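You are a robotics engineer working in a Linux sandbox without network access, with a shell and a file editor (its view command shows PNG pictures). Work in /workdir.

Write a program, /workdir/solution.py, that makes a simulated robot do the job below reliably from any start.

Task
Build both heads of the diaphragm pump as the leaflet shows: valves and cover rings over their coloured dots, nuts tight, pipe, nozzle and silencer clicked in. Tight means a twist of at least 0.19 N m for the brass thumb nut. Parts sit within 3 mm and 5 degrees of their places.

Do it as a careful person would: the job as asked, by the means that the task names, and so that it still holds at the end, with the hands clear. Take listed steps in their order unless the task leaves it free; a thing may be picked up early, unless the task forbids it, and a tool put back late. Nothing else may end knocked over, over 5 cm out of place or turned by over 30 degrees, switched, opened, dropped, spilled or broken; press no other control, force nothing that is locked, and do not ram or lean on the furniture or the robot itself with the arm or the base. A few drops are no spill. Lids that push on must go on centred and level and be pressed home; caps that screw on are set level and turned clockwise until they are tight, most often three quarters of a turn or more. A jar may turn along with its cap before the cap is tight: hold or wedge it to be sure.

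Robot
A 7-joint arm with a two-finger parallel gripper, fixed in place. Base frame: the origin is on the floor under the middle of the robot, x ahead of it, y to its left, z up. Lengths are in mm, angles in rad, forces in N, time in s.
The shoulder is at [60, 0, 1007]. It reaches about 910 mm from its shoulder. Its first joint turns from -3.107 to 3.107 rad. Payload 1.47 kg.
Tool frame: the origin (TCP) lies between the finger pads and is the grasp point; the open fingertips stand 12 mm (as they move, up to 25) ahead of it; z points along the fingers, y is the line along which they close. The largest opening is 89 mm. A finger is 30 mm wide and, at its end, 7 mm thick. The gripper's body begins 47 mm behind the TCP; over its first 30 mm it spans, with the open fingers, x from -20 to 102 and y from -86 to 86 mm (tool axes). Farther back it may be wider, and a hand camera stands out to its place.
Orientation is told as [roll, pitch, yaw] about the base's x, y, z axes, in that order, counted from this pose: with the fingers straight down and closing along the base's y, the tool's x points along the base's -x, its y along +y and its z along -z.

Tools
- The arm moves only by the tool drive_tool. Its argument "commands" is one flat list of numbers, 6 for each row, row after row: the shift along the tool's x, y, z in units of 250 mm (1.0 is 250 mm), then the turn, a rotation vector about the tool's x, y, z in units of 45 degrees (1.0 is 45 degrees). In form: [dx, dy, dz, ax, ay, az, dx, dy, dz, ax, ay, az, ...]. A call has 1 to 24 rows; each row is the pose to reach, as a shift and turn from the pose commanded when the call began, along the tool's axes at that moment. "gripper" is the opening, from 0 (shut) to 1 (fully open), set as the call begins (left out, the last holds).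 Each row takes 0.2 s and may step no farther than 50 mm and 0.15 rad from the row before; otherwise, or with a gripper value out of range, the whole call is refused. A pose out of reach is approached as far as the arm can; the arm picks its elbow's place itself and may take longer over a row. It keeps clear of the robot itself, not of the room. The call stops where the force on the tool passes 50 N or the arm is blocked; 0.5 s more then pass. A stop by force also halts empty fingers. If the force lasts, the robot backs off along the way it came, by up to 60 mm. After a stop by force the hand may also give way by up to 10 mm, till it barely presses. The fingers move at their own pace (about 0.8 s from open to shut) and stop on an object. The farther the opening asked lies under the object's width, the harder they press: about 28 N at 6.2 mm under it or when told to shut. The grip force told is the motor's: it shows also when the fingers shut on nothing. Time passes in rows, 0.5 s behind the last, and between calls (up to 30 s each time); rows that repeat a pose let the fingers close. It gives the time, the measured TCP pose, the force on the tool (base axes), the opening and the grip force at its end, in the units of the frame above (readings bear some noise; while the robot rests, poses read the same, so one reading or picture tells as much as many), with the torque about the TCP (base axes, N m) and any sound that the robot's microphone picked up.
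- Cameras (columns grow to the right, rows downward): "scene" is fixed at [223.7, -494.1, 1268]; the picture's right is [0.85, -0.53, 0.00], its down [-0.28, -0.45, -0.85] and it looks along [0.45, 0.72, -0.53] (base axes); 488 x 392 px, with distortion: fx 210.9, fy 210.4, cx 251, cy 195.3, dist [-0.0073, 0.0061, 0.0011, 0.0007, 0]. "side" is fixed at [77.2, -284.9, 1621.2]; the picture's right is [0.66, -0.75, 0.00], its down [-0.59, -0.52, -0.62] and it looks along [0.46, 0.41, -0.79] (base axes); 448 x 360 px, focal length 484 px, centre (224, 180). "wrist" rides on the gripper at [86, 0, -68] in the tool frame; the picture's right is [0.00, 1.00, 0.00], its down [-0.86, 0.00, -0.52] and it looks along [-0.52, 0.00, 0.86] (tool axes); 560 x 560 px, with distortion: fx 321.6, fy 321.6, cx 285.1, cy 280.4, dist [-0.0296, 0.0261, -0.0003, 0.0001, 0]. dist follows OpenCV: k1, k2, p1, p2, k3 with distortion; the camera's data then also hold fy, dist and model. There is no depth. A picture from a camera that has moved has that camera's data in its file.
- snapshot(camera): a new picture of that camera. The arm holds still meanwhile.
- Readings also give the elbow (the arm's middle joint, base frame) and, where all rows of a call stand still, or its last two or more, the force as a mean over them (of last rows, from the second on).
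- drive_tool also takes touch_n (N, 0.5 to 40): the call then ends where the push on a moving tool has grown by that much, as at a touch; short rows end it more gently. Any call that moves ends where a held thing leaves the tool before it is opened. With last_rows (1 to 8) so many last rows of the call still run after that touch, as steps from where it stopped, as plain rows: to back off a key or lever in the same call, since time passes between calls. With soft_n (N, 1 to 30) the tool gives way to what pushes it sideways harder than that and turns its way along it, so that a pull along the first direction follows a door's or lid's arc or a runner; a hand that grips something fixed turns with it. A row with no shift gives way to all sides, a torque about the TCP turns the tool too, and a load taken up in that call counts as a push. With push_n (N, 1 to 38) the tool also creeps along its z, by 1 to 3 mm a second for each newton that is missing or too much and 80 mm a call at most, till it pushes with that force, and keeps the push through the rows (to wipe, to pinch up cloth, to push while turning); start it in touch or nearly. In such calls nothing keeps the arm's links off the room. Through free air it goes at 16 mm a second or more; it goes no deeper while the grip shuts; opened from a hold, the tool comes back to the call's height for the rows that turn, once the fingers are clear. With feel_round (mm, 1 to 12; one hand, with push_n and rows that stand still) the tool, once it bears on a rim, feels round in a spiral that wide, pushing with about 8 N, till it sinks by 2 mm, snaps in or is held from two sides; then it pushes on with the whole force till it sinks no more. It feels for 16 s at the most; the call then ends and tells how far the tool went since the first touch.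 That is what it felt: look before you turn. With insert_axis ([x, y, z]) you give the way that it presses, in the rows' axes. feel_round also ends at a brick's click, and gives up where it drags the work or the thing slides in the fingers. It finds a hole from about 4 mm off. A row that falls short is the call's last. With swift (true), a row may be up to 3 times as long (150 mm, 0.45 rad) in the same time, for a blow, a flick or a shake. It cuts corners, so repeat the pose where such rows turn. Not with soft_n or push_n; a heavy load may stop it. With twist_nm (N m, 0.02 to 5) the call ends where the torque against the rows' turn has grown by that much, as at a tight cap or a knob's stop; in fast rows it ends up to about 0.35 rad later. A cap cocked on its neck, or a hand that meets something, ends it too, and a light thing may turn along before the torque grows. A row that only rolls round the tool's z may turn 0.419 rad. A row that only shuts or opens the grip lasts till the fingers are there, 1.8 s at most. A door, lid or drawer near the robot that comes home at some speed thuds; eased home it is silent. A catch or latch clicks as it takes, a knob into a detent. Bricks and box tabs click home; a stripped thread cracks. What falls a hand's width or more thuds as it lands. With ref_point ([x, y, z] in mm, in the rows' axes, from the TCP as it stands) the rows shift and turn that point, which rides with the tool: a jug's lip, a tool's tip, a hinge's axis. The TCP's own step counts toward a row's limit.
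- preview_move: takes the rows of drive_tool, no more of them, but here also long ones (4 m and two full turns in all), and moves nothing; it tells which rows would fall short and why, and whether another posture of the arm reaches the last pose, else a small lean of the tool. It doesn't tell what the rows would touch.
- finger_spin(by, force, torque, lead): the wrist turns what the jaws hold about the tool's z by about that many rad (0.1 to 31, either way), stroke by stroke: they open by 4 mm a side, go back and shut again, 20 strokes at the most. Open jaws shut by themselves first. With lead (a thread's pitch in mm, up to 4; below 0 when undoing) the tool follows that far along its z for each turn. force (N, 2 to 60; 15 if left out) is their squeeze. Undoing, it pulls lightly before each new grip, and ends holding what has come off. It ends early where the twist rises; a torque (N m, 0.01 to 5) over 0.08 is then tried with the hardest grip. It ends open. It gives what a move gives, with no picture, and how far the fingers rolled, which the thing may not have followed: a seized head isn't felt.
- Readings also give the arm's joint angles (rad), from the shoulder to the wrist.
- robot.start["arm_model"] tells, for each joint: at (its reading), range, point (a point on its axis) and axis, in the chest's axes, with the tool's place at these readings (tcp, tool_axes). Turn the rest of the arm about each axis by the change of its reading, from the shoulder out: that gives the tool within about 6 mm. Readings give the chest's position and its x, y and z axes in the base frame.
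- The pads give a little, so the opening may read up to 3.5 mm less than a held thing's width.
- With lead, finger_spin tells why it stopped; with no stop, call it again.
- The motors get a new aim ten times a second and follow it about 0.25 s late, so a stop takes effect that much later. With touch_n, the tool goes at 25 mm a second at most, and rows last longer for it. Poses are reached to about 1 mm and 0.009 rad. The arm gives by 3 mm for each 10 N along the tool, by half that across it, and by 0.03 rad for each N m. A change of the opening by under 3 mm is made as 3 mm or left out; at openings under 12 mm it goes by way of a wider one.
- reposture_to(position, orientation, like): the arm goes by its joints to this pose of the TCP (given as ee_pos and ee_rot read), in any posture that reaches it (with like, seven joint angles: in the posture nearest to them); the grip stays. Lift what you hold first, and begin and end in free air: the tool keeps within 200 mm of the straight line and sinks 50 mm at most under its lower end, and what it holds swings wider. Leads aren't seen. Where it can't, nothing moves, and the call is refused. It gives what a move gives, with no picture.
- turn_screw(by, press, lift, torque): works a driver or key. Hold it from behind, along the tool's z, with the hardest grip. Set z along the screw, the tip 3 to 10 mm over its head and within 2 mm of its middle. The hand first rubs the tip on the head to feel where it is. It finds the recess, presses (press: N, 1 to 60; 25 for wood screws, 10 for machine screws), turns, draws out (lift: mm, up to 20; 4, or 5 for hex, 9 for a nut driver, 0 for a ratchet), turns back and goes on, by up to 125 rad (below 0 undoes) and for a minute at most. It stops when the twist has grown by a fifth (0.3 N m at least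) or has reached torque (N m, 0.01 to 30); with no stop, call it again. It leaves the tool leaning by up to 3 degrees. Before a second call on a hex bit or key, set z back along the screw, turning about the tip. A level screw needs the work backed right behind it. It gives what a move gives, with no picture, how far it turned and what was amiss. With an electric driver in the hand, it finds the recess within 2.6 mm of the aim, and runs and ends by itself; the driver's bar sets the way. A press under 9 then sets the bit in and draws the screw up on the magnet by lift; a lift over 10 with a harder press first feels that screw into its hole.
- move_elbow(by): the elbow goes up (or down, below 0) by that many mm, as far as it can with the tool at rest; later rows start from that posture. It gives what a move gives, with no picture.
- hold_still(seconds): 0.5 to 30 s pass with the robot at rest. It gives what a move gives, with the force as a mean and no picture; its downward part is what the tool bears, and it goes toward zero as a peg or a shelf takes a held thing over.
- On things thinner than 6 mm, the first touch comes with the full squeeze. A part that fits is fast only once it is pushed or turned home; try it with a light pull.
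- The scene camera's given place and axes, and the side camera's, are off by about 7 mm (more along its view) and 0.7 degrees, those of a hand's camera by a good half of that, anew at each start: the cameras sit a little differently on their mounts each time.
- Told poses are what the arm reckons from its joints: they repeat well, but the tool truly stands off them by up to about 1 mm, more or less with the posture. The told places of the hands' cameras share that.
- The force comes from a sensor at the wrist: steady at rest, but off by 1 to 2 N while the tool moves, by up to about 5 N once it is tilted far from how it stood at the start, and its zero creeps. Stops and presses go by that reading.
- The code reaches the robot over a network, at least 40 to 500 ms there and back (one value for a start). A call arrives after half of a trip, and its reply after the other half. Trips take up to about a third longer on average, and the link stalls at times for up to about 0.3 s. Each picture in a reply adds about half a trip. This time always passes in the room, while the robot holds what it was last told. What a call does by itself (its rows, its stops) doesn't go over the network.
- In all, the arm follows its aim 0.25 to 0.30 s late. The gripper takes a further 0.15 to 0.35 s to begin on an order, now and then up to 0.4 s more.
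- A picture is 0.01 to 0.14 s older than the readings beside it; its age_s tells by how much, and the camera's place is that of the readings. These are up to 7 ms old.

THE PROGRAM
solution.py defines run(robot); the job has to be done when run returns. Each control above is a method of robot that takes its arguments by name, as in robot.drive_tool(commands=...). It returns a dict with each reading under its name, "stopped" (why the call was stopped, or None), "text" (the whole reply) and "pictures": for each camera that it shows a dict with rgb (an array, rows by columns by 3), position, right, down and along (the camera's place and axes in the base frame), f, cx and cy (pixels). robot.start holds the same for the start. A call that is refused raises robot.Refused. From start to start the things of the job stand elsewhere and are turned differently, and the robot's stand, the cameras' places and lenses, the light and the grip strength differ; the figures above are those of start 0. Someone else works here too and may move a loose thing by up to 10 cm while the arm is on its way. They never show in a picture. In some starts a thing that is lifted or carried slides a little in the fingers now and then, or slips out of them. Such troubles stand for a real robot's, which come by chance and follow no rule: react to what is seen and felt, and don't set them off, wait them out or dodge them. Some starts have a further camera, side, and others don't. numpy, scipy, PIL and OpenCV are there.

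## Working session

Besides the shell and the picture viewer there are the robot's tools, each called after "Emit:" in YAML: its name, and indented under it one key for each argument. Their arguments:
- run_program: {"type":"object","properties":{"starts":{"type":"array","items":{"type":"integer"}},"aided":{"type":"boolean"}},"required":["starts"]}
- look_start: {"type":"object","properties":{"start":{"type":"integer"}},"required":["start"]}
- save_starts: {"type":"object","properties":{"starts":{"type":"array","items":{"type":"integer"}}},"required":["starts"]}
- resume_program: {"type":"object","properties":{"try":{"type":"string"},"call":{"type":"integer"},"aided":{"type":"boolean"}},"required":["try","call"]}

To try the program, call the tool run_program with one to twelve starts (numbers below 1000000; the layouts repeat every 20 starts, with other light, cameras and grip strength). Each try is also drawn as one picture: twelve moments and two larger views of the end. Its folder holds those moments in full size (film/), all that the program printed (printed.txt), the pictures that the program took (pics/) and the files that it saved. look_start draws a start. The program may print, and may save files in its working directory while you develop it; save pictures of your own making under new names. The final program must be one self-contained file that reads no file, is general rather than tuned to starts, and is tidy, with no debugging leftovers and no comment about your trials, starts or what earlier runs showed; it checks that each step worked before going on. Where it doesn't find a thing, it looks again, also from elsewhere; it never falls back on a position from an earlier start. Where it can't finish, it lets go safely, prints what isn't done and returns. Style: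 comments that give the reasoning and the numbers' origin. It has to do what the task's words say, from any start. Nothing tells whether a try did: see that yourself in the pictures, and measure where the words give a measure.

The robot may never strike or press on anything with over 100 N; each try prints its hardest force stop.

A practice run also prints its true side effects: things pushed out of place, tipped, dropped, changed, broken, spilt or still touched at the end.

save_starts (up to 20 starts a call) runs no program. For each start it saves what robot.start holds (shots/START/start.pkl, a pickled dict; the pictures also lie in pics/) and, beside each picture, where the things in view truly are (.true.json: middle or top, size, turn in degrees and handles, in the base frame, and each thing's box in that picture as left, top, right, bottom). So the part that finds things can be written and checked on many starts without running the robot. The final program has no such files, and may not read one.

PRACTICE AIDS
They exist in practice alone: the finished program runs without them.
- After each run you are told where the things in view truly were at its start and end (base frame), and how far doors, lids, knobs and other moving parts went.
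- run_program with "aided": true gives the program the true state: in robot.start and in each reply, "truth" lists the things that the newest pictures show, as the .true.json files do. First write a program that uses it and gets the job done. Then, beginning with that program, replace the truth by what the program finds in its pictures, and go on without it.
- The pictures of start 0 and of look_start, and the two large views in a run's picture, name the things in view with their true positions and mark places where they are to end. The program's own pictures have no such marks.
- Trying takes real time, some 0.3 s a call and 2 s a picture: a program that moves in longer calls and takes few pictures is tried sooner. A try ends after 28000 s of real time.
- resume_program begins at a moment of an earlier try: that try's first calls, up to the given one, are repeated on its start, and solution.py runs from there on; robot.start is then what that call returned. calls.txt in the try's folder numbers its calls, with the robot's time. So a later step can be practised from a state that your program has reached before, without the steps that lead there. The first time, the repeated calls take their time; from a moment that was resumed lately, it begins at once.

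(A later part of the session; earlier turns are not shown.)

```bash
cd /workdir && cat src/35* src/40*
```

```text
# ---------------------------------------------------------------------------
# Finding things: colour patterns matched with a top view made of several pictures
# ---------------------------------------------------------------------------

MAP_LOW, MAP_HIGH = np.array([0.0, -600.0]), np.array([1000.0, 740.0])      # all that the arm can reach


def shade_and_hue(tones, weights):
    """Log colours as brightness, red-green and yellow-blue."""
    mix = np.array([[1 / 3, 1 / 3, 1 / 3], [1, -1, 0], [0.5, 0.5, -1]]) * np.array(weights)[:, None]
    return (tones @ mix.T).astype(np.float32)


def bench_tone(views):
    """The log colour of the bench: the commonest one above the fingers, found by mean shift."""
    tones = np.concatenate([np.log(view.rgb[:400:6, ::6].reshape(-1, 3) + 8) for view in views])
    mode = np.median(tones, axis=0)
    for _ in range(4):
        distance = np.linalg.norm(shade_and_hue(tones - mode, (0.3, 1, 1)), axis=1)
        mode = np.median(tones[distance < np.percentile(distance, 30)], axis=0)
    return mode


def top_view(views, bench, pattern, others, supports):
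    """Log colours over the bench's, on a grid at the pattern's height over the bench and the supports.

    Only what lies at that height shows alike in all the pictures, so their
    median keeps it and blurs the rest.
    """
    cell = pattern.cell
    x, y = np.meshgrid(*(np.arange(low, high, cell) for low, high in zip(MAP_LOW, MAP_HIGH)))
    grid = np.stack([x, y, ground(x, y, bench, supports) + pattern.height], axis=-1)
    coarse = grid[::int(8 / cell), ::int(8 / cell)]
    layers = []
    for view in views:
        pixels = view.project(grid)
        seen = view.shows(coarse.reshape(-1, 3), others).reshape(coarse.shape[:2]).astype(np.uint8)
        seen = cv2.resize(cv2.erode(seen, np.ones((3, 3))), x.shape[::-1], interpolation=cv2.INTER_NEAREST)
        layer = np.log(sample(cv2.GaussianBlur(view.rgb, (0, 0), cell / 4), pixels, cv2.INTER_LINEAR) + 8)
        layer[(seen == 0) | (pixels[..., 1] > 470)] = np.nan
        layers.append(layer)
    layers = np.sort(layers, axis=0)
    count = np.maximum(np.sum(~np.isnan(layers), axis=0, keepdims=True), 1)
    median = sum(np.take_along_axis(layers, middle, 0)[0] for middle in ((count - 1) // 2, count // 2)) / 2
    return np.nan_to_num(median - bench_tone(views))


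def match_pattern(views, pattern, bench, others, supports=()):
    """For each cell of the top view, the pattern's best score (1 is perfect) and its yaw there.

    The score is Dice's, 2 a.b / (a.a + b.b), over the pattern and a border of
    bench round it; the mean brightness is left out.
    """
    cell = pattern.cell
    seen = shade_and_hue(top_view(views, bench, pattern, others, supports), pattern.weights)
    energy = np.sum(seen ** 2, axis=-1)
    half = int((pattern.radius + pattern.border) / cell) + 1
    fine = np.arange(-3 * half - 1, 3 * half + 2) * cell / 3
    x, y = np.meshgrid(fine, fine)
    best, yaws = np.full(energy.shape, -1, np.float32), np.zeros(energy.shape)

    def shrunk(image):
        return cv2.resize(image.astype(np.float32), (2 * half + 1,) * 2, interpolation=cv2.INTER_AREA)

    def summed(image, kernel):
        return cv2.filter2D(image, -1, kernel, borderType=cv2.BORDER_CONSTANT)

    # One step of yaw moves the pattern's farthest corner by two cells.
    for yaw in np.arange(0, pattern.period or 0.01, 2 / half):
        colours, window = pattern.paint(x * np.cos(yaw) + y * np.sin(yaw), y * np.cos(yaw) - x * np.sin(yaw))
        wanted, window = shade_and_hue(np.log(shrunk(colours) / 100), pattern.weights), shrunk(window)
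        wanted[..., 0] -= np.average(wanted[..., 0], weights=window)
        common = sum(summed(seen[..., i], wanted[..., i] * window) for i in range(3))
        score = 2 * common / (summed(energy, window) - summed(seen[..., 0], window) ** 2 / window.sum()
                              + np.sum(wanted ** 2 * window[..., None]))
        yaws[score > best] = yaw
        best = np.maximum(best, score)
    return best, yaws


def peaks(scores, yaws, pattern, bench, least):
    """Scores and poses of the local best matches, the best first."""
    size = 2 * int(min(pattern.radius, 25) / pattern.cell) + 1
    rows, columns = np.nonzero((scores > least) & (scores == cv2.dilate(scores, np.ones((size, size)))))
    found = [(scores[row, column], frame(*MAP_LOW + pattern.cell * np.array([column, row]), bench, yaws[row, column]))
             for row, column in zip(rows, columns)]
    return sorted(found, key=itemgetter(0), reverse=True)


def candidates(views, pattern, bench, least, others=()):
    return peaks(*match_pattern(views, pattern, bench, others), pattern, bench, least)


def find(views, shape, pattern, bench, others, count):
    """Up to count upright poses where both the colours and the edges suit, the likeliest first."""
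    spread = [4, 4, 0, 0, 0, 0.05 if pattern.period else 0]
    free = [(score, pose) for score, pose in candidates(views, pattern, bench, 0.45, others)
            if radius_of(pose) < 900 and clearance(raised(pose, 5)[None, :3, 3], others, 5) == 5]
    rated = []
    for score, pose in free[:16]:
        fit = Fit(views, shape, pose, spread, others, reaches=(4, 3, 2, 1.5))
        # Real things reach a sum of 1.2 (in blurred pictures) to 1.9; cables and tape up to 1.4.
        if score + fit.share > 1.15:
            rated.append((score + fit.share, fit.pose))
    found = []
    for merit, pose in sorted(rated, key=itemgetter(0), reverse=True):
        log("   candidate", pose[:2, 3], np.degrees(wrap(yaw_of(pose))), merit) if len(found) <= count else 0  #DEV
        if all(apart(pose, other) > pattern.radius for other in found):
            found.append(pose)
    return found[:count]


def find_leaflet(views, bench, others):
    """It faces the robot from behind the kit; the foot of a wall, which looks alike, lies farther off."""
    poses = [pose for _, pose in candidates(views, LEAFLET_PATTERN, bench, 0.6, others)
             if np.cos(yaw_of(pose) + PI / 2 - bearing(pose[:3, 3])) > 0.5 and radius_of(pose) > 450]
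    fits = [Fit(views, LEAFLET, pose @ LEAFLET_LEAN, [15, 8, 0, 0, 0, 0.05], others, inverse(LEAFLET_LEAN),
                reaches=(12, 8, 5, 3, 2)) for pose in poses[:8]]
    log("   leaflet", [(f.pose[:2, 3].round(), round(float(f.share), 2)) for f in fits])  #DEV
    return [fit.pose for fit in fits if fit.share > 0.4][:1]


# ---------------------------------------------------------------------------
# Finding how a part lies, whichever way it has fallen
# ---------------------------------------------------------------------------

def edge_maps(view, blur):
    """For eight directions: how near each pixel is to an edge across it; 1 on the edge, fading over blur px."""
    across, down = (cv2.Sobel(view.tones, cv2.CV_32F, *order) for order in ((1, 0), (0, 1)))
    slope = np.sqrt(np.mean((across + 1j * down) ** 2, axis=2))
    # Sobel's weights sum to 8; slopes of 3 are grain.
    edges = cv2.Canny(np.int16(slope.real), np.int16(slope.imag), 8 * 3, 8 * 5, L2gradient=True) > 0
    maps = []
    for direction in np.arange(8) * PI / 8:
        suits = edges & (np.abs(np.cos(np.angle(slope) - direction)) > np.cos(0.35))
        maps.append(np.exp(-0.5 * (cv2.distanceTransform(np.uint8(~suits), cv2.DIST_L2, 3) / blur) ** 2))
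    return np.array(maps)


def resting(kind, attitude):
    """The part in that attitude, touching the plane z = 0 with its middle over the origin."""
    pose = attitude @ frame(*-kind.middle)
    return raised(pose, -apply(pose, kind.shape.skin)[:, 2].min())


def attitudes(kind):
    """A round part may point anywhere; the others lie on one of their faces, or lean a little from it."""
    step = min(0.3, 7 / kind.radius)
    if not kind.period:
        return [frame(yaw=yaw) @ tilted(tilt) for tilt in np.linspace(0, PI, 13)
                for yaw in np.arange(0, 2 * PI, step / max(np.sin(tilt), 0.01))]
    faces = [tilted(tilts[0]) for tilts in kind.rests] + [tilted(0, PI / 2)] * kind.is_plate
    return [frame(yaw=yaw) @ tilted(*lean) @ face for face in faces for yaw in np.arange(0, 2 * PI, step)
            for lean in ((0, 0), (0.3, 0), (-0.3, 0), (0, 0.3), (0, -0.3))]


def rough_poses(views, kind, foot, taken):
    """The poses that put most of the part's edges near the pictures' edges.

    They lie round foot, a point on its support; it may also have sunk into a
    hole. taken are the middles of other parts, which it must not be mistaken for.
    """
    step = 1.5 + kind.radius / 12
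    shifts = step * np.array(list(product(range(-4, 5), range(-4, 5), range(-5, 5))))
    maps = [edge_maps(view, 0.5 * step * view.focal[0] / np.linalg.norm(view.eye - foot)) for view in views]
    offsets = [np.rint(view.project(foot + shifts) - view.project(foot)).astype(int) for view in views]
    rated = []
    for attitude in attitudes(kind):
        pose, total, count = frame(*foot) @ resting(kind, attitude), 0, 0
        for view, nearness, offset in zip(views, maps, offsets):
            _, pixels, normals = view.edges_of(kind.shape, pose)
            direction = np.rint(np.arctan2(normals[:, 1], normals[:, 0]) * 8 / PI).astype(int) % 8
            rows, columns = nearness.shape[1:]
            index = (direction * rows * columns + np.rint(pixels).astype(int) @ (1, columns))[:, None]
            total += nearness.take(index + offset @ (1, columns), mode="clip").sum(axis=0)
            count += len(pixels)
        total *= np.linalg.norm(apply(pose, kind.middle) + shifts[:, None] - taken, axis=2).min(axis=1, initial=9) >= 9
        rated.append((total.max() / max(count, 1), frame(*shifts[total.argmax()]) @ pose))
    return [pose for _, pose in sorted(rated, key=itemgetter(0), reverse=True)[:16]]


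def level_pivot(kind, pose):
    """A level frame at the part's middle, given in the part's own."""
    return inverse(pose) @ frame(*apply(pose, kind.middle), yaw_of(pose))


def locate(views, kind, foot, others, taken):
    """The best fit of the part near foot. A part and its upside-down twin differ only by a few edges, so both are tried."""
    def fitted(pose):
        return Fit(views, kind.shape, pose, [3, 3, 3, 0.2, 0.2, 0.2], others, frame(*kind.middle), (6, 4, 3, 2, 1.5))

    def hits_over_misses(fit):
        return fit.count * (fit.share - 0.6)

    best = max(map(fitted, rough_poses(views, kind, foot, taken)), key=hits_over_misses)
    flipped = fitted(best.pose @ frame(*kind.middle) @ tilted(PI) @ frame(*-kind.middle))
    log("   located", kind.name, [(apply(f.pose, kind.middle), round(np.degrees(lean_of(f.pose))), round(float(f.share), 2), f.count) for f in (best, flipped)])  #DEV
    return max(best, flipped, key=hits_over_misses)


def settled(kind, pose, bench):
    """The pose without a fit's noise: a face that is nearly level is level, and what nearly touches the bench does."""
    # A round part's x is made level.
    turn = (pose if kind.period else frame(yaw=np.arctan2(pose[0, 2], -pose[1, 2])) @ tilted(lean_of(pose)))[:3, :3]
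    up = max([*turn.T, *-turn.T], key=itemgetter(2))
    if up[2] > np.cos(0.1):
        turn = Rotation.from_rotvec(np.cross(up, (0, 0, 1))).as_matrix() @ turn
    pose = pose_of(apply(pose, kind.middle) - turn @ kind.middle, turn)
    gap = foot_of(kind, pose)[2] - bench
    return raised(pose, -gap) if gap < 2.5 else pose


def foot_of(kind, pose):
    """The point under the part's middle that is as low as its lowest."""
    return np.r_[apply(pose, kind.middle)[:2], apply(pose, kind.shape.skin)[:, 2].min()]


def colours_suit(views, kind, pose):
    """Whether the part's red marks look red and its green marks green, taken together."""
    redness = 0
    for points, sign in kind.marks:
        for view in views:
            colours = sample(view.rgb, view.project(apply(pose, points))[None], cv2.INTER_LINEAR)
            redness += sign * np.mean(shade_and_hue(np.log(colours + 8), (1, 1, 1))[..., 1])
    return redness >= 0


# ---------------------------------------------------------------------------
# The arm
# ---------------------------------------------------------------------------

FULL_GAP = 89.0
FINGERS_DOWN = np.diag([-1.0, 1.0, -1.0])
SHOULDER = np.array([60.0, 0.0, 1007.0])
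SHORTEST, LONGEST = 150.0, 635.0        # the stretch that is used, short of the elbow's stops
LIGHT_TOUCH = 4.5                       # N; the reading is off by up to 2 N while the tool moves
FOREARM = surface(*post(0, 0, -250, 50, 60)[0], 40)
GIVE = np.array([0.15, 0.15, 0.3])      # mm for each N, by the data sheet


class Trouble(Exception):
    """A step did not go as it should."""


def tip_reach(gap):
    """How far the fingertips stand ahead of the TCP.

    The fingers swing on 55 mm links: 12 mm when open, 25 mm at the most.
    """
    return np.sqrt(55 ** 2 - (gap / 2 - 9) ** 2) - 30


@lru_cache(maxsize=None)
def hand_shape(gap):
    """The fingers and the body in the tool frame; the fingers' steps were measured by touch."""
    tip, pad, widest = tip_reach(gap), gap / 2, 66 + 0.23 * gap
    solids = box((-20, -widest, -77), (20, widest, -47))
    for below, above, thick, wide in ((0, 6, 7, 15), (6, 42, 16, 15), (42, 55, 24, 20),
                                      (55, 59, 32, 20), (59, 63, 40, 20), (63, tip + 47, 48, 20)):
        outer = min(pad + thick, widest)
        if above > below:
            solids += box((-wide, pad, tip - above), (wide, outer, tip - below))
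            solids += box((-wide, -outer, tip - above), (wide, -pad, tip - below))
    return Shape([], solids)


def hand_solids(gap):
    """The fingers and the body; then the camera's bracket, the camera and the wrist."""
    return (hand_shape(gap).solids + box((20, -20, -77), (110, 20, -62)),
            box((45, -20, -122), (110, 20, -77)) + box((-45, -60, -290), (45, 60, -77)))


@lru_cache(maxsize=None)
def hand_points(gap):
    """Points on the whole hand; near the fingers they are too close together to miss a stud."""
    near, far = hand_solids(gap)
    return np.concatenate([surface(*solid, 5) for solid in near] + [surface(*solid, 15) for solid in far])


@lru_cache(maxsize=None)
def hand_corners(gap):
    return np.concatenate([surface(*solid, 1000) for solids in hand_solids(gap) for solid in solids])


def tool_pose(position, yaw, pitch=0.0, roll=0.0):
    """The fingers point down; the camera looks toward yaw, and straight down at a pitch of 0.54."""
    return pose_of(position, Rotation.from_euler("ZYX", [yaw, pitch, roll]).as_matrix() @ FINGERS_DOWN)


def tool_angles(pose):
    """Yaw, pitch and roll."""
    return Rotation.from_matrix(pose[:3, :3] @ FINGERS_DOWN).as_euler("ZYX")


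def bearing(position):
    return np.arctan2(position[1] - SHOULDER[1], position[0] - SHOULDER[0])


def radius_of(pose):
    return np.linalg.norm(pose[:2, 3] - SHOULDER[:2])


def angle_about(axis, start, end):
    return np.arctan2(axis @ np.cross(start, end), start @ end)


def posture(pose):
    """The joint angles for a tool pose with the elbow straight up, and the stretch of the two long links.

    Lengths and bends are from the arm's model. The forearm ends 76 mm off the
    tool's axis, on a side that depends on its own direction, hence the rounds.
    """
    upper_arm, forearm = 297.7, 351.2
    fingers, wrist = pose[:3, 2], apply(pose, (0, 0, -246.7)) - SHOULDER
    ahead = unit(wrist * [1, 1, 0])
    for _ in range(5):
        outward = unit(ahead - (ahead @ fingers) * fingers)
        end = wrist - 76 * outward
        stretch, turn = np.linalg.norm(end), np.arctan2(end[1], end[0])
        at_shoulder, at_wrist = (np.arccos(np.clip((a * a + stretch ** 2 - b * b) / (2 * a * stretch), -1, 1))
                                 for a, b in ((upper_arm, forearm), (forearm, upper_arm)))
        slope = np.arccos(end[2] / stretch)
        upper, lower = slope - at_shoulder - 0.177, slope + at_wrist + 0.2225
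        ahead = np.array([np.sin(lower) * np.cos(turn), np.sin(lower) * np.sin(turn), np.cos(lower)])
    roll = angle_about(ahead, np.array([-np.sin(turn), np.cos(turn), 0]), np.cross(ahead, fingers))
    return np.array([turn, upper, 0, lower - upper, roll, np.arccos(ahead @ fingers),
                     angle_about(fingers, outward, pose[:3, 0])]), stretch


def arm_points(pose, gap):
    """Points on the hand, and on a forearm 120 mm thick, which comes low when the hand leans."""
    turn, upper, _, bend = posture(pose)[0][:4]
    forearm = frame(yaw=turn) @ tilted(0, upper + bend)
    outward = unit(forearm[:3, 2] - (forearm[:3, 2] @ pose[:3, 2]) * pose[:3, 2])
    forearm[:3, 3] = apply(pose, (0, 0, -246.7)) - 76 * outward
    return np.vstack([apply(pose, hand_points(round(gap))), apply(forearm, FOREARM)])


def drawn_in(pose, by):
    """The pose moved toward the robot on the level."""
    angle = bearing(pose[:3, 3])
    return frame(-by * np.cos(angle), -by * np.sin(angle)) @ pose


def within_reach(pose):
    for _ in range(3):
        pose = drawn_in(pose, max(posture(pose)[1] - LONGEST, 0))
    return pose


def aimed_at(point, distance, wrist, pitch):
    """The tool pose whose camera looks at point from that distance, with about that angle in the last joint."""
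    camera = tool_pose((0, 0, 0), bearing(point) + PI - wrist, pitch) @ MOUNT
    return within_reach(frame(*(point - distance * camera[:3, 2] - camera[:3, 3])) @ camera @ inverse(MOUNT))


def path_between(start, goal, step, turn_step=0.12):
    """Poses on a straight line up to goal; the hand turns the way that the last joint allows."""
    angles = tool_angles(start)
    change, shift = tool_angles(goal) - angles, goal[:3, 3] - start[:3, 3]
    joints = posture(goal)[0] - posture(start)[0]
    change[0] = joints[0] - joints[6] + wrap(change[0] - joints[0] + joints[6])
    count = int(np.ceil(max(np.linalg.norm(shift) / step, np.linalg.norm(change) / turn_step, 1)))
    return [tool_pose(start[:3, 3] + shift * share, *(angles + change * share))
            for share in np.arange(1, count + 1) / count]


class Arm:
    """Moves by absolute poses.

    Rows count from the commanded pose, which is kept as aim: the arm lands
    within 0.3 mm of it at random, so correcting by the readings would only add noise.
    """

    def __init__(self, robot):
        self.robot = robot
        self.correction = np.eye(4)
        self.holds = 0          # the width of what is in the fingers
        # The tool's reading stands a steady millimetre or so off the pose that
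        # the pictures tell; the first pictures measure that offset.
        self.offsets, self.offset = [], np.zeros(6)
        self.note(robot.start)

    def note(self, reply, aim=None):
        """Takes in a reply's readings. Returns why the call was stopped, or None."""
        self.reply = reply
        self.gap = reply["finger_gap"]
        self.force = np.array(reply["contact_force"], float)
        turn = Rotation.from_rotvec(self.offset[3:]) * Rotation.from_euler("xyz", reply["ee_rot"])
        self.pose = pose_of(np.array(reply["ee_pos"]) + self.offset[:3], turn.as_matrix() @ FINGERS_DOWN)
        self.aim = self.pose if aim is None or reply.get("stopped") else aim
        # The pads give by up to 3.5 mm.
        if self.gap < self.holds - 3.5 or "left the tool" in (reply.get("stopped") or ""):
            self.holds = 0
            raise Trouble("the part slipped out of the fingers")
        return reply.get("stopped")

    @property
    def position(self):
        return self.pose[:3, 3]

    def look(self):
        """A picture, once the arm has come to rest."""
        self.note(self.robot.hold_still(seconds=0.5), self.aim)
        view = View(self.robot.snapshot(camera="wrist")["pictures"]["wrist"], self.gap, self.correction)
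        read = Rotation.from_euler("xyz", self.reply["ee_rot"]).as_matrix() @ FINGERS_DOWN
        self.offsets.append(np.r_[view.tool[:3, 3] - self.reply["ee_pos"],
                                  Rotation.from_matrix(view.tool[:3, :3] @ read.T).as_rotvec()])
        log("    offset", self.offsets[-1] * [1, 1, 1, 1000, 1000, 1000])  #DEV
        self.pose = view.tool
        return view

    def drive(self, poses, **options):
        """One call through these poses. Returns why it stopped early, or None."""
        back = inverse(self.aim)
        rows = [np.r_[step[:3, 3] / 250, Rotation.from_matrix(step[:3, :3]).as_rotvec() / (PI / 4)]
                for step in (back @ pose for pose in poses)]
        reply = self.robot.drive_tool(commands=np.ravel(rows).tolist(), **options)
        is_short = "out of reach" in reply["text"]
        stopped = self.note(reply, None if is_short or "push_n" in options else poses[-1])
        log("   drive", len(rows), options, self.position, self.position - poses[-1][:3, 3], self.force, self.gap, np.array(self.reply["joint angles"])[[2, 3, 6]], extra(self.reply))  #DEV
        if is_short:
            raise Trouble("a pose was out of reach")
        return stopped

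    def move(self, goal, step=40.0, **options):
        """Goes to goal, step mm a row. Returns why it stopped early, or None."""
        while True:
            path = path_between(self.aim, goal, step)
            # The last pose is repeated, so that the lagging arm has arrived when it is read.
            stopped = self.drive(path + path[-1:] if len(path) < 24 else path[:22], **options)
            if stopped or len(path) < 24:
                return stopped

    def go(self, goal, step=40.0, **options):
        """A move on which nothing should be met."""
        stopped = self.move(goal, step, **options)
        if stopped:
            raise Trouble(f"a move was stopped: {stopped}")

    def shift(self, by):
        """Shifts the aim, so that a push which is already there is kept."""
        return self.drive([frame(*by) @ self.aim] * 2)

    def set_gap(self, gap):
        self.drive([self.aim], gripper=float(np.clip(gap / FULL_GAP, 0, 1)))

    def swing(self, goal):
        """Goes to goal by the joints. Rows would let the elbow drift sideways and down."""
        self.offset = np.mean(self.offsets, axis=0) if self.offsets else self.offset
        read = pose_of(goal[:3, 3] - self.offset[:3], Rotation.from_rotvec(-self.offset[3:]).as_matrix() @ goal[:3, :3])
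        stopped = self.note(self.robot.reposture_to(
            position=read[:3, 3].tolist(), orientation=tool_angles(read)[::-1].tolist(),
            like=posture(goal)[0].tolist()), goal)
        log("   swing", self.position, self.position - goal[:3, 3], self.gap, np.array(self.reply["joint angles"]) - posture(goal)[0], self.reply["clock"], extra(self.reply))  #DEV
        if stopped:
            raise Trouble(f"a move was stopped: {stopped}")

    def glide(self, goal):
        """Swings to goal in legs so short that they stay within about 6 mm of the straight line."""
        for pose in path_between(self.aim, goal, 120, 0.9):
            self.swing(pose)
```

```bash
cd /workdir && cat src/50* src/60*
```

```text
# ---------------------------------------------------------------------------
# Choosing grips
# ---------------------------------------------------------------------------

# The robot's own column, as wide as it looks in the pictures.
COLUMN = (Shape([], post(30, 0, 0, 1100, 110)), np.eye(4))


class Grip:
    """A way to hold a part: tool is the tool's pose in the part's frame, width what the fingers close on."""

    def __init__(self, tool, width, margin, cost, is_upright=False, suits_fitting=False):
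        self.tool, self.width, self.is_upright, self.suits_fitting = tool, width, is_upright, suits_fitting
        self.opening, self.release = round(width + 2 * margin), round(width + 6)
        self.cost = cost + 0.4 * (6 - margin)

    def backed(self, tool, by):
        """The tool drawn off the part: straight up, or else along the fingers, which may reach under it."""
        return raised(tool, by) if self.is_upright else tool @ frame(z=-by)


@lru_cache(maxsize=None)
def upright_grips(kind):
    """The grips from above, the best first. The fingers close along the part's x (the pipe's y).

    The cost rises as the hold gets shallower, more slanted or more off
    centre. Only the plates can be taken off centre or with a roll.
    """
    grips = []
    rolls, alongs = ((0, -0.12, 0.12), (0, -25, 25)) if kind.is_plate else ((0,), (0,))
    yaws = (0,) if kind is PIPE else (PI / 2, -PI / 2) if kind.period == 2 * PI else (PI / 2,)
    for tips, margin, pitch, roll, along, yaw in product(kind.tips, (6, 3), np.arange(-5, 6) * 0.15, rolls, alongs, yaws):
        height = tips + abs(np.sin(roll)) * (kind.width / 2 + margin + 7)
        # A pitched hand moves sideways till the part is near the fingertips' lower corner.
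        shift = along + np.clip(27 * pitch, -8, 8)
        tool = tool_pose((0, 0, height), yaw, pitch, roll) @ frame(shift, 0, -tip_reach(kind.width))
        cost = 0.15 * (height - kind.tips[0]) + 6 * abs(pitch) + 20 * abs(roll) + 0.06 * abs(along)
        # A nut is spun about the tool's axis, so it has to be held square.
        suits_fitting = roll == 0 and along == 0 and abs(pitch) < (0.1 if kind is NUT else 0.2)
        grips.append(Grip(tool, kind.width, margin, cost, True, suits_fitting))
    return sorted(grips, key=lambda grip: grip.cost)


def hold_grips(kind):
    """The grips from all round the holds; the hold lies depth mm up the pad and across mm off its middle."""
    for (point, axis, width), angle in product(kind.holds, np.arange(0, 2 * PI, 0.1)):
        hold = frame(*point) @ tilted(0, PI / 4 * axis) @ tool_pose((0, 0, 0), PI / 2, angle)
        off_centre = np.linalg.norm(point - kind.middle) / kind.radius
        for across, depth, margin in product((0, -5, 5, -8, 8, -11, 11), (3.5, 5, 8, 13), (6, 3)):
            tool = hold.copy()
            tool[:3, 3] = apply(hold, (across, 0, depth - tip_reach(width)))
            yield Grip(tool, width, margin, 8 + 2 * off_centre + 6 / depth + 0.06 * abs(across))


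def lean_cost(tool, width, bench):
    """How awkward the hand's lean is; infinite if its shut fingers or its camera would touch the bench."""
    if tool[2, 2] > -0.3 or abs(tool[2, 1]) > 0.35:
        return np.inf
    lowest = tool[2, 3] + np.min(hand_corners(round(width)) @ tool[2, :3]) - bench
    return 2 * np.arccos(min(-tool[2, 2], 1)) ** 4 + np.exp(1.2 - lowest) if lowest > 1.2 else np.inf


def pose_cost(tool, gap, obstacles, target):
    """How awkward a tool pose is; infinite if it is out of reach or the hand would touch something.

    Everything stands on the bench, so the way straight down to a free pose is free too.
    target is the place that the camera should see from 30 mm higher.
    """
    joints, stretch = posture(tool)
    # The joints stop at 3.05; the wrist locks where the sixth is straight, and flips over beyond that.
    wrist = abs(joints[6])
    if wrist > 2.7 or abs(joints[4]) > 1.7 or not 0.3 < joints[5] < 2.6 or not SHORTEST <= stretch <= LONGEST:
        return np.inf
    room = clearances(arm_points(tool, gap), obstacles, 14)
    if np.any(room < 1):
        return np.inf
    eye = apply(raised(tool, 30), MOUNT[:3, 3])
    hidden = any(shape.hides(apply(inverse(pose), [target]), apply(inverse(pose), eye), 0)[0]
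                 for shape, pose in obstacles)
    return 3 * np.sum(np.exp(-room / 4)) + (wrist / 2.7) ** 4 + 3 * hidden


def passes_part(kind, grip):
    """Whether the hand gets past the part itself, and the fingers then meet only its hold."""
    skin = apply(inverse(grip.tool), kind.shape.skin)
    swept = np.vstack([skin + (0, 0, way) for way in range(0, 60, 6)])
    return grip.is_upright or not (hand_shape(grip.opening).distances(swept, 2)
                                   or hand_shape(round(grip.width + 3)).distances(skin, 0.5))


class Site:
    """A place where the hand takes or leaves a part, with the things round it.

    frames are those of the part that its symmetry makes equal.
    """

    def __init__(self, kind, pose, obstacles, bench, seat=None):
        self.kind, self.pose, self.obstacles, self.bench, self.seat = kind, pose, obstacles, bench, seat
        self.frames = [pose @ frame(yaw=yaw) for yaw in np.arange(0, 2 * PI - 0.01, kind.period or PI / 12)]
        top = apply(pose, kind.shape.skin)[:, 2].max()
        self.target = np.r_[apply(pose, kind.middle)[:2], pose[2, 3] + seat.entry - kind.below + 1 if seat else top]
        self.rated = {}

    def cost_of(self, grip, pose):
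        tool = pose @ grip.tool
        cost = lean_cost(tool, grip.width, self.bench)
        if cost < np.inf:
            cost += pose_cost(tool, grip.release if self.seat else grip.opening, self.obstacles, self.target)
        return cost

    def rate(self, grip):
        """The cost of the grip here, and the part's frame in which it costs that."""
        if grip not in self.rated:
            self.rated[grip] = min(((self.cost_of(grip, pose), pose) for pose in self.frames), key=itemgetter(0))
        return self.rated[grip]


class Plan:
    """The best upright grip that suits all the sites; poses are the part's frames there."""

    def __init__(self, sites):
        self.sites, self.cost, self.grip, self.poses = sites, np.inf, None, []
        is_fitting = any(site.seat for site in sites)
        for grip in upright_grips(sites[0].kind):
            if grip.suits_fitting or not is_fitting:
                cost = grip.cost
                for site in sites:
                    cost += site.rate(grip)[0] if cost < self.cost else 0
                if cost < self.cost:
                    self.cost, self.grip, self.poses = cost, grip, [site.rate(grip)[1] for site in sites]


@lru_cache(maxsize=None)
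def ways_to_rest(kind):
    """For each of its rests: all (cost, grip, part's frame) to hold it so over the origin of a bare bench."""
    grips, ways = upright_grips(kind) + list(hold_grips(kind)), []
    for tilts in kind.rests:
        rated = []
        for choice, tilt in enumerate(tilts):
            pose = resting(kind, tilted(tilt))
            rated += [(grip.cost + choice + lean_cost(turned @ grip.tool, grip.width, 0), grip, turned)
                      for turned in (pose, pose @ frame(yaw=PI)) for grip in grips]
        ways.append(sorted((way for way in rated if way[0] < np.inf), key=itemgetter(0)))
    return ways


def best_way(ways, site):
    """Of these ways to put a part down, the (grip, frame) that best suits taking it at site, or None."""
    least, best = np.inf, None
    for cost, grip, pose in ways:
        if cost < least and cost + site.rate(grip)[0] < least and passes_part(site.kind, grip):
            least, best = cost + site.rate(grip)[0], (grip, pose)
    return best


@lru_cache(maxsize=None)
def turning_grip(kind, rest):
    """The best grip to turn the part from that rest to the one before it, where nothing is in the way.

    A quarter turn needs the whole range of the hand: it leans about 60 degrees
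    with the camera up, and about 30 with the camera down.
    """
    after, before = ways_to_rest(kind)[rest - 1:rest + 1]
    onward = {grip: cost for cost, grip, _ in reversed(after)}
    both = sorted(((cost + onward[grip], grip) for cost, grip, _ in before if grip in onward), key=itemgetter(0))
    return next(grip for _, grip in both if passes_part(kind, grip))


# ---------------------------------------------------------------------------
# What stands where
# ---------------------------------------------------------------------------

class Part:
    """A part that is not fitted yet; pocket is its place on the tray, as long as it stands there."""

    def __init__(self, kind, pose, pocket=None):
        self.kind, self.pose, self.pocket = kind, pose, pocket

    @property
    def is_upright(self):
        return lean_of(self.pose) < 0.1


def assembly_of(seats):
    shape = CASE
    for seat in seats:
        shape = shape.joined(seat.kind.shape, seat.offset)
    return shape


class Bench:
    """The poses of the crankcase, the tray, the leaflet and the parts.

    The loose parts' poses are known; the lost ones have the pose where they were last, or None.
    """

    def __init__(self):
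        self.steps, self.fitted = leaflet_steps(), []
        self.z, self.case, self.tray, self.leaflets = BENCH_Z, None, None, []
        self.loose, self.lost = [Part(kind, None, np.array([x, y, TRAY_H])) for kind, x, y in POCKETS], []
        self.first_views, self.first_things, self.work_area = None, None, None
        self.searched = []      # places where a close look has found nothing

    def open_seats(self):
        """Those of the first step that is not done."""
        steps = ([seat for seat in step if seat not in self.fitted] for step in self.steps)
        return next((seats for seats in steps if seats), [])

    def things(self, without=None, fitted=None):
        """The shapes and poses of all that the hand can pass over."""
        things = ([(assembly_of(self.fitted if fitted is None else fitted), self.case), (TRAY, self.tray)]
                  + [(part.kind.shape, part.pose) for part in self.loose if part is not without])
        return [(shape, pose) for shape, pose in things if pose is not None]

    def walls(self):
        """What the hand has to go round."""
        return [(LEAFLET, pose) for pose in self.leaflets] + [COLUMN]

    def obstacles(self, without=None, fitted=None):
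        return self.things(without, fitted) + self.walls()

    def middles(self):
        return np.array([apply(part.pose, part.kind.middle) for part in self.loose]
                        + [apply(self.case @ seat.pose, seat.kind.middle) for seat in self.fitted]).reshape(-1, 3)

    def lose(self, part, pose):
        self.loose = [other for other in self.loose if other is not part]
        part.pose, part.pocket = pose, None
        self.lost.append(part)

    def regain(self, part, pose):
        self.lost.remove(part)
        part.pose = pose
        self.loose.append(part)

    # -- Reading a survey ---------------------------------------------------

    def find_case(self, views, correction):
        """Tries where it stood before, then the places that look like it, with the plates that it bears.

        The arm's errors differ with its posture, so each survey gets a camera
        correction of its own, which is returned.
        """
        plates = [item for seat in self.fitted if seat.kind.is_plate for item in shifted(seat.kind.patches, seat.offset)]
        pattern = Pattern(CASE_PATCHES + plates, DECK + 20 * bool(plates), 4, 2 * PI, (0.6, 1, 1), border=3)
        guesses = [pose for _, pose in candidates(views, pattern, self.z, 0.3)[:40]]
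        for guess in guesses if self.case is None else [self.case] + guesses:
            found, case, share = calibrate(views, assembly_of(self.fitted), guess, correction, 1)
            log("   case?", guess[:2, 3], np.degrees(yaw_of(guess)), share, found[:3, 3])  #DEV
            # The pump shows over 0.8 of its edges, other places under 0.3.
            if share > 0.55:
                # A close look is better than a survey, which may be 3 mm off.
                if self.case is None or apart(case, self.case) > 4 or abs(yaw_of(inverse(case) @ self.case)) > 0.02:
                    self.case = frame(*case[:2, 3], self.z, yaw_of(case))
                return found
        raise Trouble("the crankcase was not found")

    def find_tray(self, views):
        """Finds the leaflet, and the tray with the parts that stand in it."""
        others = [(assembly_of(self.fitted), self.case)]
        self.leaflets = find_leaflet(views, self.z, others) or self.leaflets
        others += self.walls()
        parts, shape, patches = [part for part in self.loose if part.pocket is not None], TRAY, TRAY_PATCHES
        for part in parts:
            shape, patches = shape.joined(part.kind.shape, part.pocket), patches + shifted(part.kind.patches, part.pocket)
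        known = Fit(views, shape, self.tray, [3, 3, 0, 0, 0, 0.03], others) if self.tray is not None else None
        found = [known.pose] if known and known.share > 0.6 else find(
            views, shape, Pattern(patches, TRAY_H + 5, 4, 2 * PI), self.z, others, 1)
        if not found:
            raise Trouble("the tray was not found")
        self.tray = found[0]
        for part in parts:
            part.pose = self.tray @ frame(*part.pocket)

    def find_parts(self, views):
        """Finds the parts as they were laid out; the larger go first, since they bear spots like the small ones."""
        wanted = [seat.kind for step in self.steps for seat in step]
        for kind in (BLUE_COVER, SILVER_COVER, BLOCK, NUT, GREEN_VALVE, RED_VALVE):
            log("  find", kind.name)  #DEV
            poses = find(views, kind.shape, kind.pattern, self.z, self.obstacles(), wanted.count(kind))
            self.loose += [Part(kind, pose) for pose in poses]
            self.lost += [Part(kind, None) for _ in range(wanted.count(kind) - len(poses))]
        self.first_views, self.first_things = views, self.things()
        # Whatever lies within the ring of these things is bench.
        corners = [apply(pose, (s * 210, 0, 0))[:2] for pose in self.leaflets for s in SIDES]
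        self.work_area = cv2.convexHull(np.float32([pose[:2, 3] for _, pose in self.first_things] + corners))

    def check_parts(self, views):
        """Gives up the parts that a later survey doesn't show in their places."""
        for part in list(self.loose):
            fit = Fit(views, part.kind.shape, part.pose, [2, 2, 0, 0, 0, 0.02], self.obstacles(part),
                      level_pivot(part.kind, part.pose), (3, 2, 1.5))
            log("   check", part.kind.name, part.pose[:2, 3], fit.step[:2], fit.share, fit.count)  #DEV
            if fit.share < 0.5 or np.linalg.norm(fit.step[:2]) > 4:
                self.lose(part, part.pose)

    def likely_feet(self, views, part):
        """Where to look for a lost part, the likeliest place first.

        That is where its colours show now and didn't at first, on the bench or
        on top of something, and not far from where it was last.
        """
        pattern, things = part.kind.pattern, self.things()
        scores, yaws = match_pattern(views, pattern, self.z, things + self.walls(), things)
        before = match_pattern(self.first_views, pattern, self.z, self.first_things + self.walls(), self.first_things)[0]
        scores -= 0.5 * np.maximum(cv2.dilate(before, np.ones((5, 5))), 0)
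        last = None if part.pose is None else foot_of(part.kind, part.pose)
        rated = [] if last is None else [(0.3, last)]
        for score, pose in peaks(scores, yaws, pattern, self.z, 0.15):
            if radius_of(pose) < 850:
                foot = np.r_[pose[:2, 3], ground(pose[:1, 3], pose[1:2, 3], self.z, things)]
                rated.append((score - (0 if last is None else np.linalg.norm(foot - last) / 800), foot))
        rated = [(score - 0.3 * sum(np.linalg.norm(foot - other) < 8 for other in self.searched), foot)
                 for score, foot in rated]
        log("   likely", part.kind.name, [(round(float(a), 2), b.round().tolist()) for a, b in sorted(rated, key=itemgetter(0), reverse=True)[:5]])  #DEV
        return [foot for _, foot in sorted(rated, key=itemgetter(0), reverse=True)]

    # -- Choosing the next move ---------------------------------------------

    def site_of(self, part, fitted=None):
        return Site(part.kind, part.pose, self.obstacles(part, fitted), self.z)

    def seat_site(self, seat, part):
        return Site(seat.kind, self.case @ seat.pose, self.obstacles(part), self.z, seat)

    def seat_under(self, part):
        """The open seat that the part has already entered, or None."""
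        for seat in self.open_seats():
            off = inverse(self.case @ seat.pose) @ part.pose
            is_turned = part.kind.period and abs(wrap(yaw_of(off) * 2 * PI / part.kind.period)) > 0.2
            if (seat.kind is part.kind and part.is_upright and not is_turned
                    and np.linalg.norm(off[:2, 3]) < 3.5 and off[2, 3] < seat.rest + 2.5):
                return seat
        return None

    def choose(self):
        """A part for an open seat, and the plan to fit it (None if it has to be moved aside first).

        A fallen part goes first; then the one nearest to the crankcase, since the heads will only grow over it.
        """
        seats = self.open_seats()
        parts = sorted((part for part in self.loose if any(seat.kind is part.kind for seat in seats)),
                       key=lambda part: (part.is_upright, clearance(part.pose[None, :3, 3], [(CASE, self.case)], 1000)))
        if not parts:
            raise Trouble(f"no {seats[0].kind.name} was found")
        options = []
        for part in parts:
            source = self.site_of(part)
            plan = min((Plan([source, self.seat_site(seat, part)]) for seat in seats if seat.kind is part.kind),
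                       key=lambda plan: plan.cost)
            if not part.is_upright or plan.grip and plan.grip.cost + source.rate(plan.grip)[0] < 4.5:
                return part, plan if plan.grip else None
            options.append((part, plan))
        part, plan = min(options, key=lambda option: option[1].cost)
        if plan.grip:
            return part, plan
        return min(parts, key=lambda part: Plan([self.site_of(part)]).cost), None

    def crowded_part(self):
        """A part that is clearly easier to take now than when its step comes, or None."""
        for number, step in enumerate(self.steps):
            built = [seat for earlier in self.steps[:number] for seat in earlier]
            for part in self.loose:
                if part.pocket is None and part.kind in [seat.kind for seat in step]:
                    later = Plan([self.site_of(part, built)]).cost
                    if later > 3 and Plan([self.site_of(part)]).cost < later - 1:
                        return part
        return None

    def free_spots(self, part):
        """Costs and poses of spots with room round them, well inside the work area and easy to reach."""
        obstacles, rated = self.obstacles(part), []
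        for x, y in product(range(0, 700, 20), range(-600, 600, 20)):
            spot, inside = frame(x, y, self.z), cv2.pointPolygonTest(self.work_area, (x, y), True)
            if inside > 15 and 280 < radius_of(spot) < 640:
                room = clearance(np.array([[x, y, self.z + 10]]), obstacles, min(inside + 60, 110))
                if room > part.kind.radius + 6:
                    rated.append((0.001 * apart(spot, part.pose) - 0.05 * room, spot))
        spots = []
        for cost, spot in sorted(rated, key=itemgetter(0)):
            if all(apart(spot, other) > 45 for _, other in spots):
                spots.append((cost, spot))
        return spots[:14]

    def onward_cost(self, site, part, rest):
        """How hard the next move is from there: fitting the part, or turning it further."""
        if rest:
            return site.rate(turning_grip(site.kind, rest))[0]
        seat = next(seat for step in self.steps for seat in step if seat.kind is site.kind and seat not in self.fitted)
        return Plan([site, self.seat_site(seat, part)]).cost

    def plan_aside(self, part):
        """A grip, and the part's frames where it lies and on a free spot; or None if it can't be taken.

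        It ends as nearly upright as one grip can turn it.
        """
        source, spots = self.site_of(part), self.free_spots(part)
        for rest, ways in enumerate(ways_to_rest(part.kind)):
            grip, pose = best_way(ways, source) or (None, None)
            if not grip:
                continue
            sites = [(cost, Site(part.kind, spot @ frame(yaw=yaw) @ pose, source.obstacles, self.z))
                     for cost, spot in spots for yaw in np.arange(16) * PI / 8]
            options = sorted(((cost + site.cost_of(grip, site.pose), site) for cost, site in sites), key=itemgetter(0))
            least, best = np.inf, None
            for cost, site in options:
                total = cost + self.onward_cost(site, part, rest) if cost < least else cost
                if total < least:
                    least, best = total, site
            if best:
                log("   aside plan", rest, least, grip.cost, source.rate(grip)[0], grip.width, [np.degrees(tool_angles(q @ grip.tool)).round() for q in (source.rate(grip)[1], best.pose)])  #DEV
                return grip, source.rate(grip)[1], best.pose
        return None

    def neighbours(self, part):
        """The loose parts that may keep the fingers off it, the nearest first."""
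        skin = apply(part.pose, part.kind.shape.skin)
        rated = [(clearance(skin, [(other.kind.shape, other.pose)], 40), other) for other in self.loose]
        return [other for room, other in sorted(rated, key=itemgetter(0)) if room < 40 and other is not part]
```

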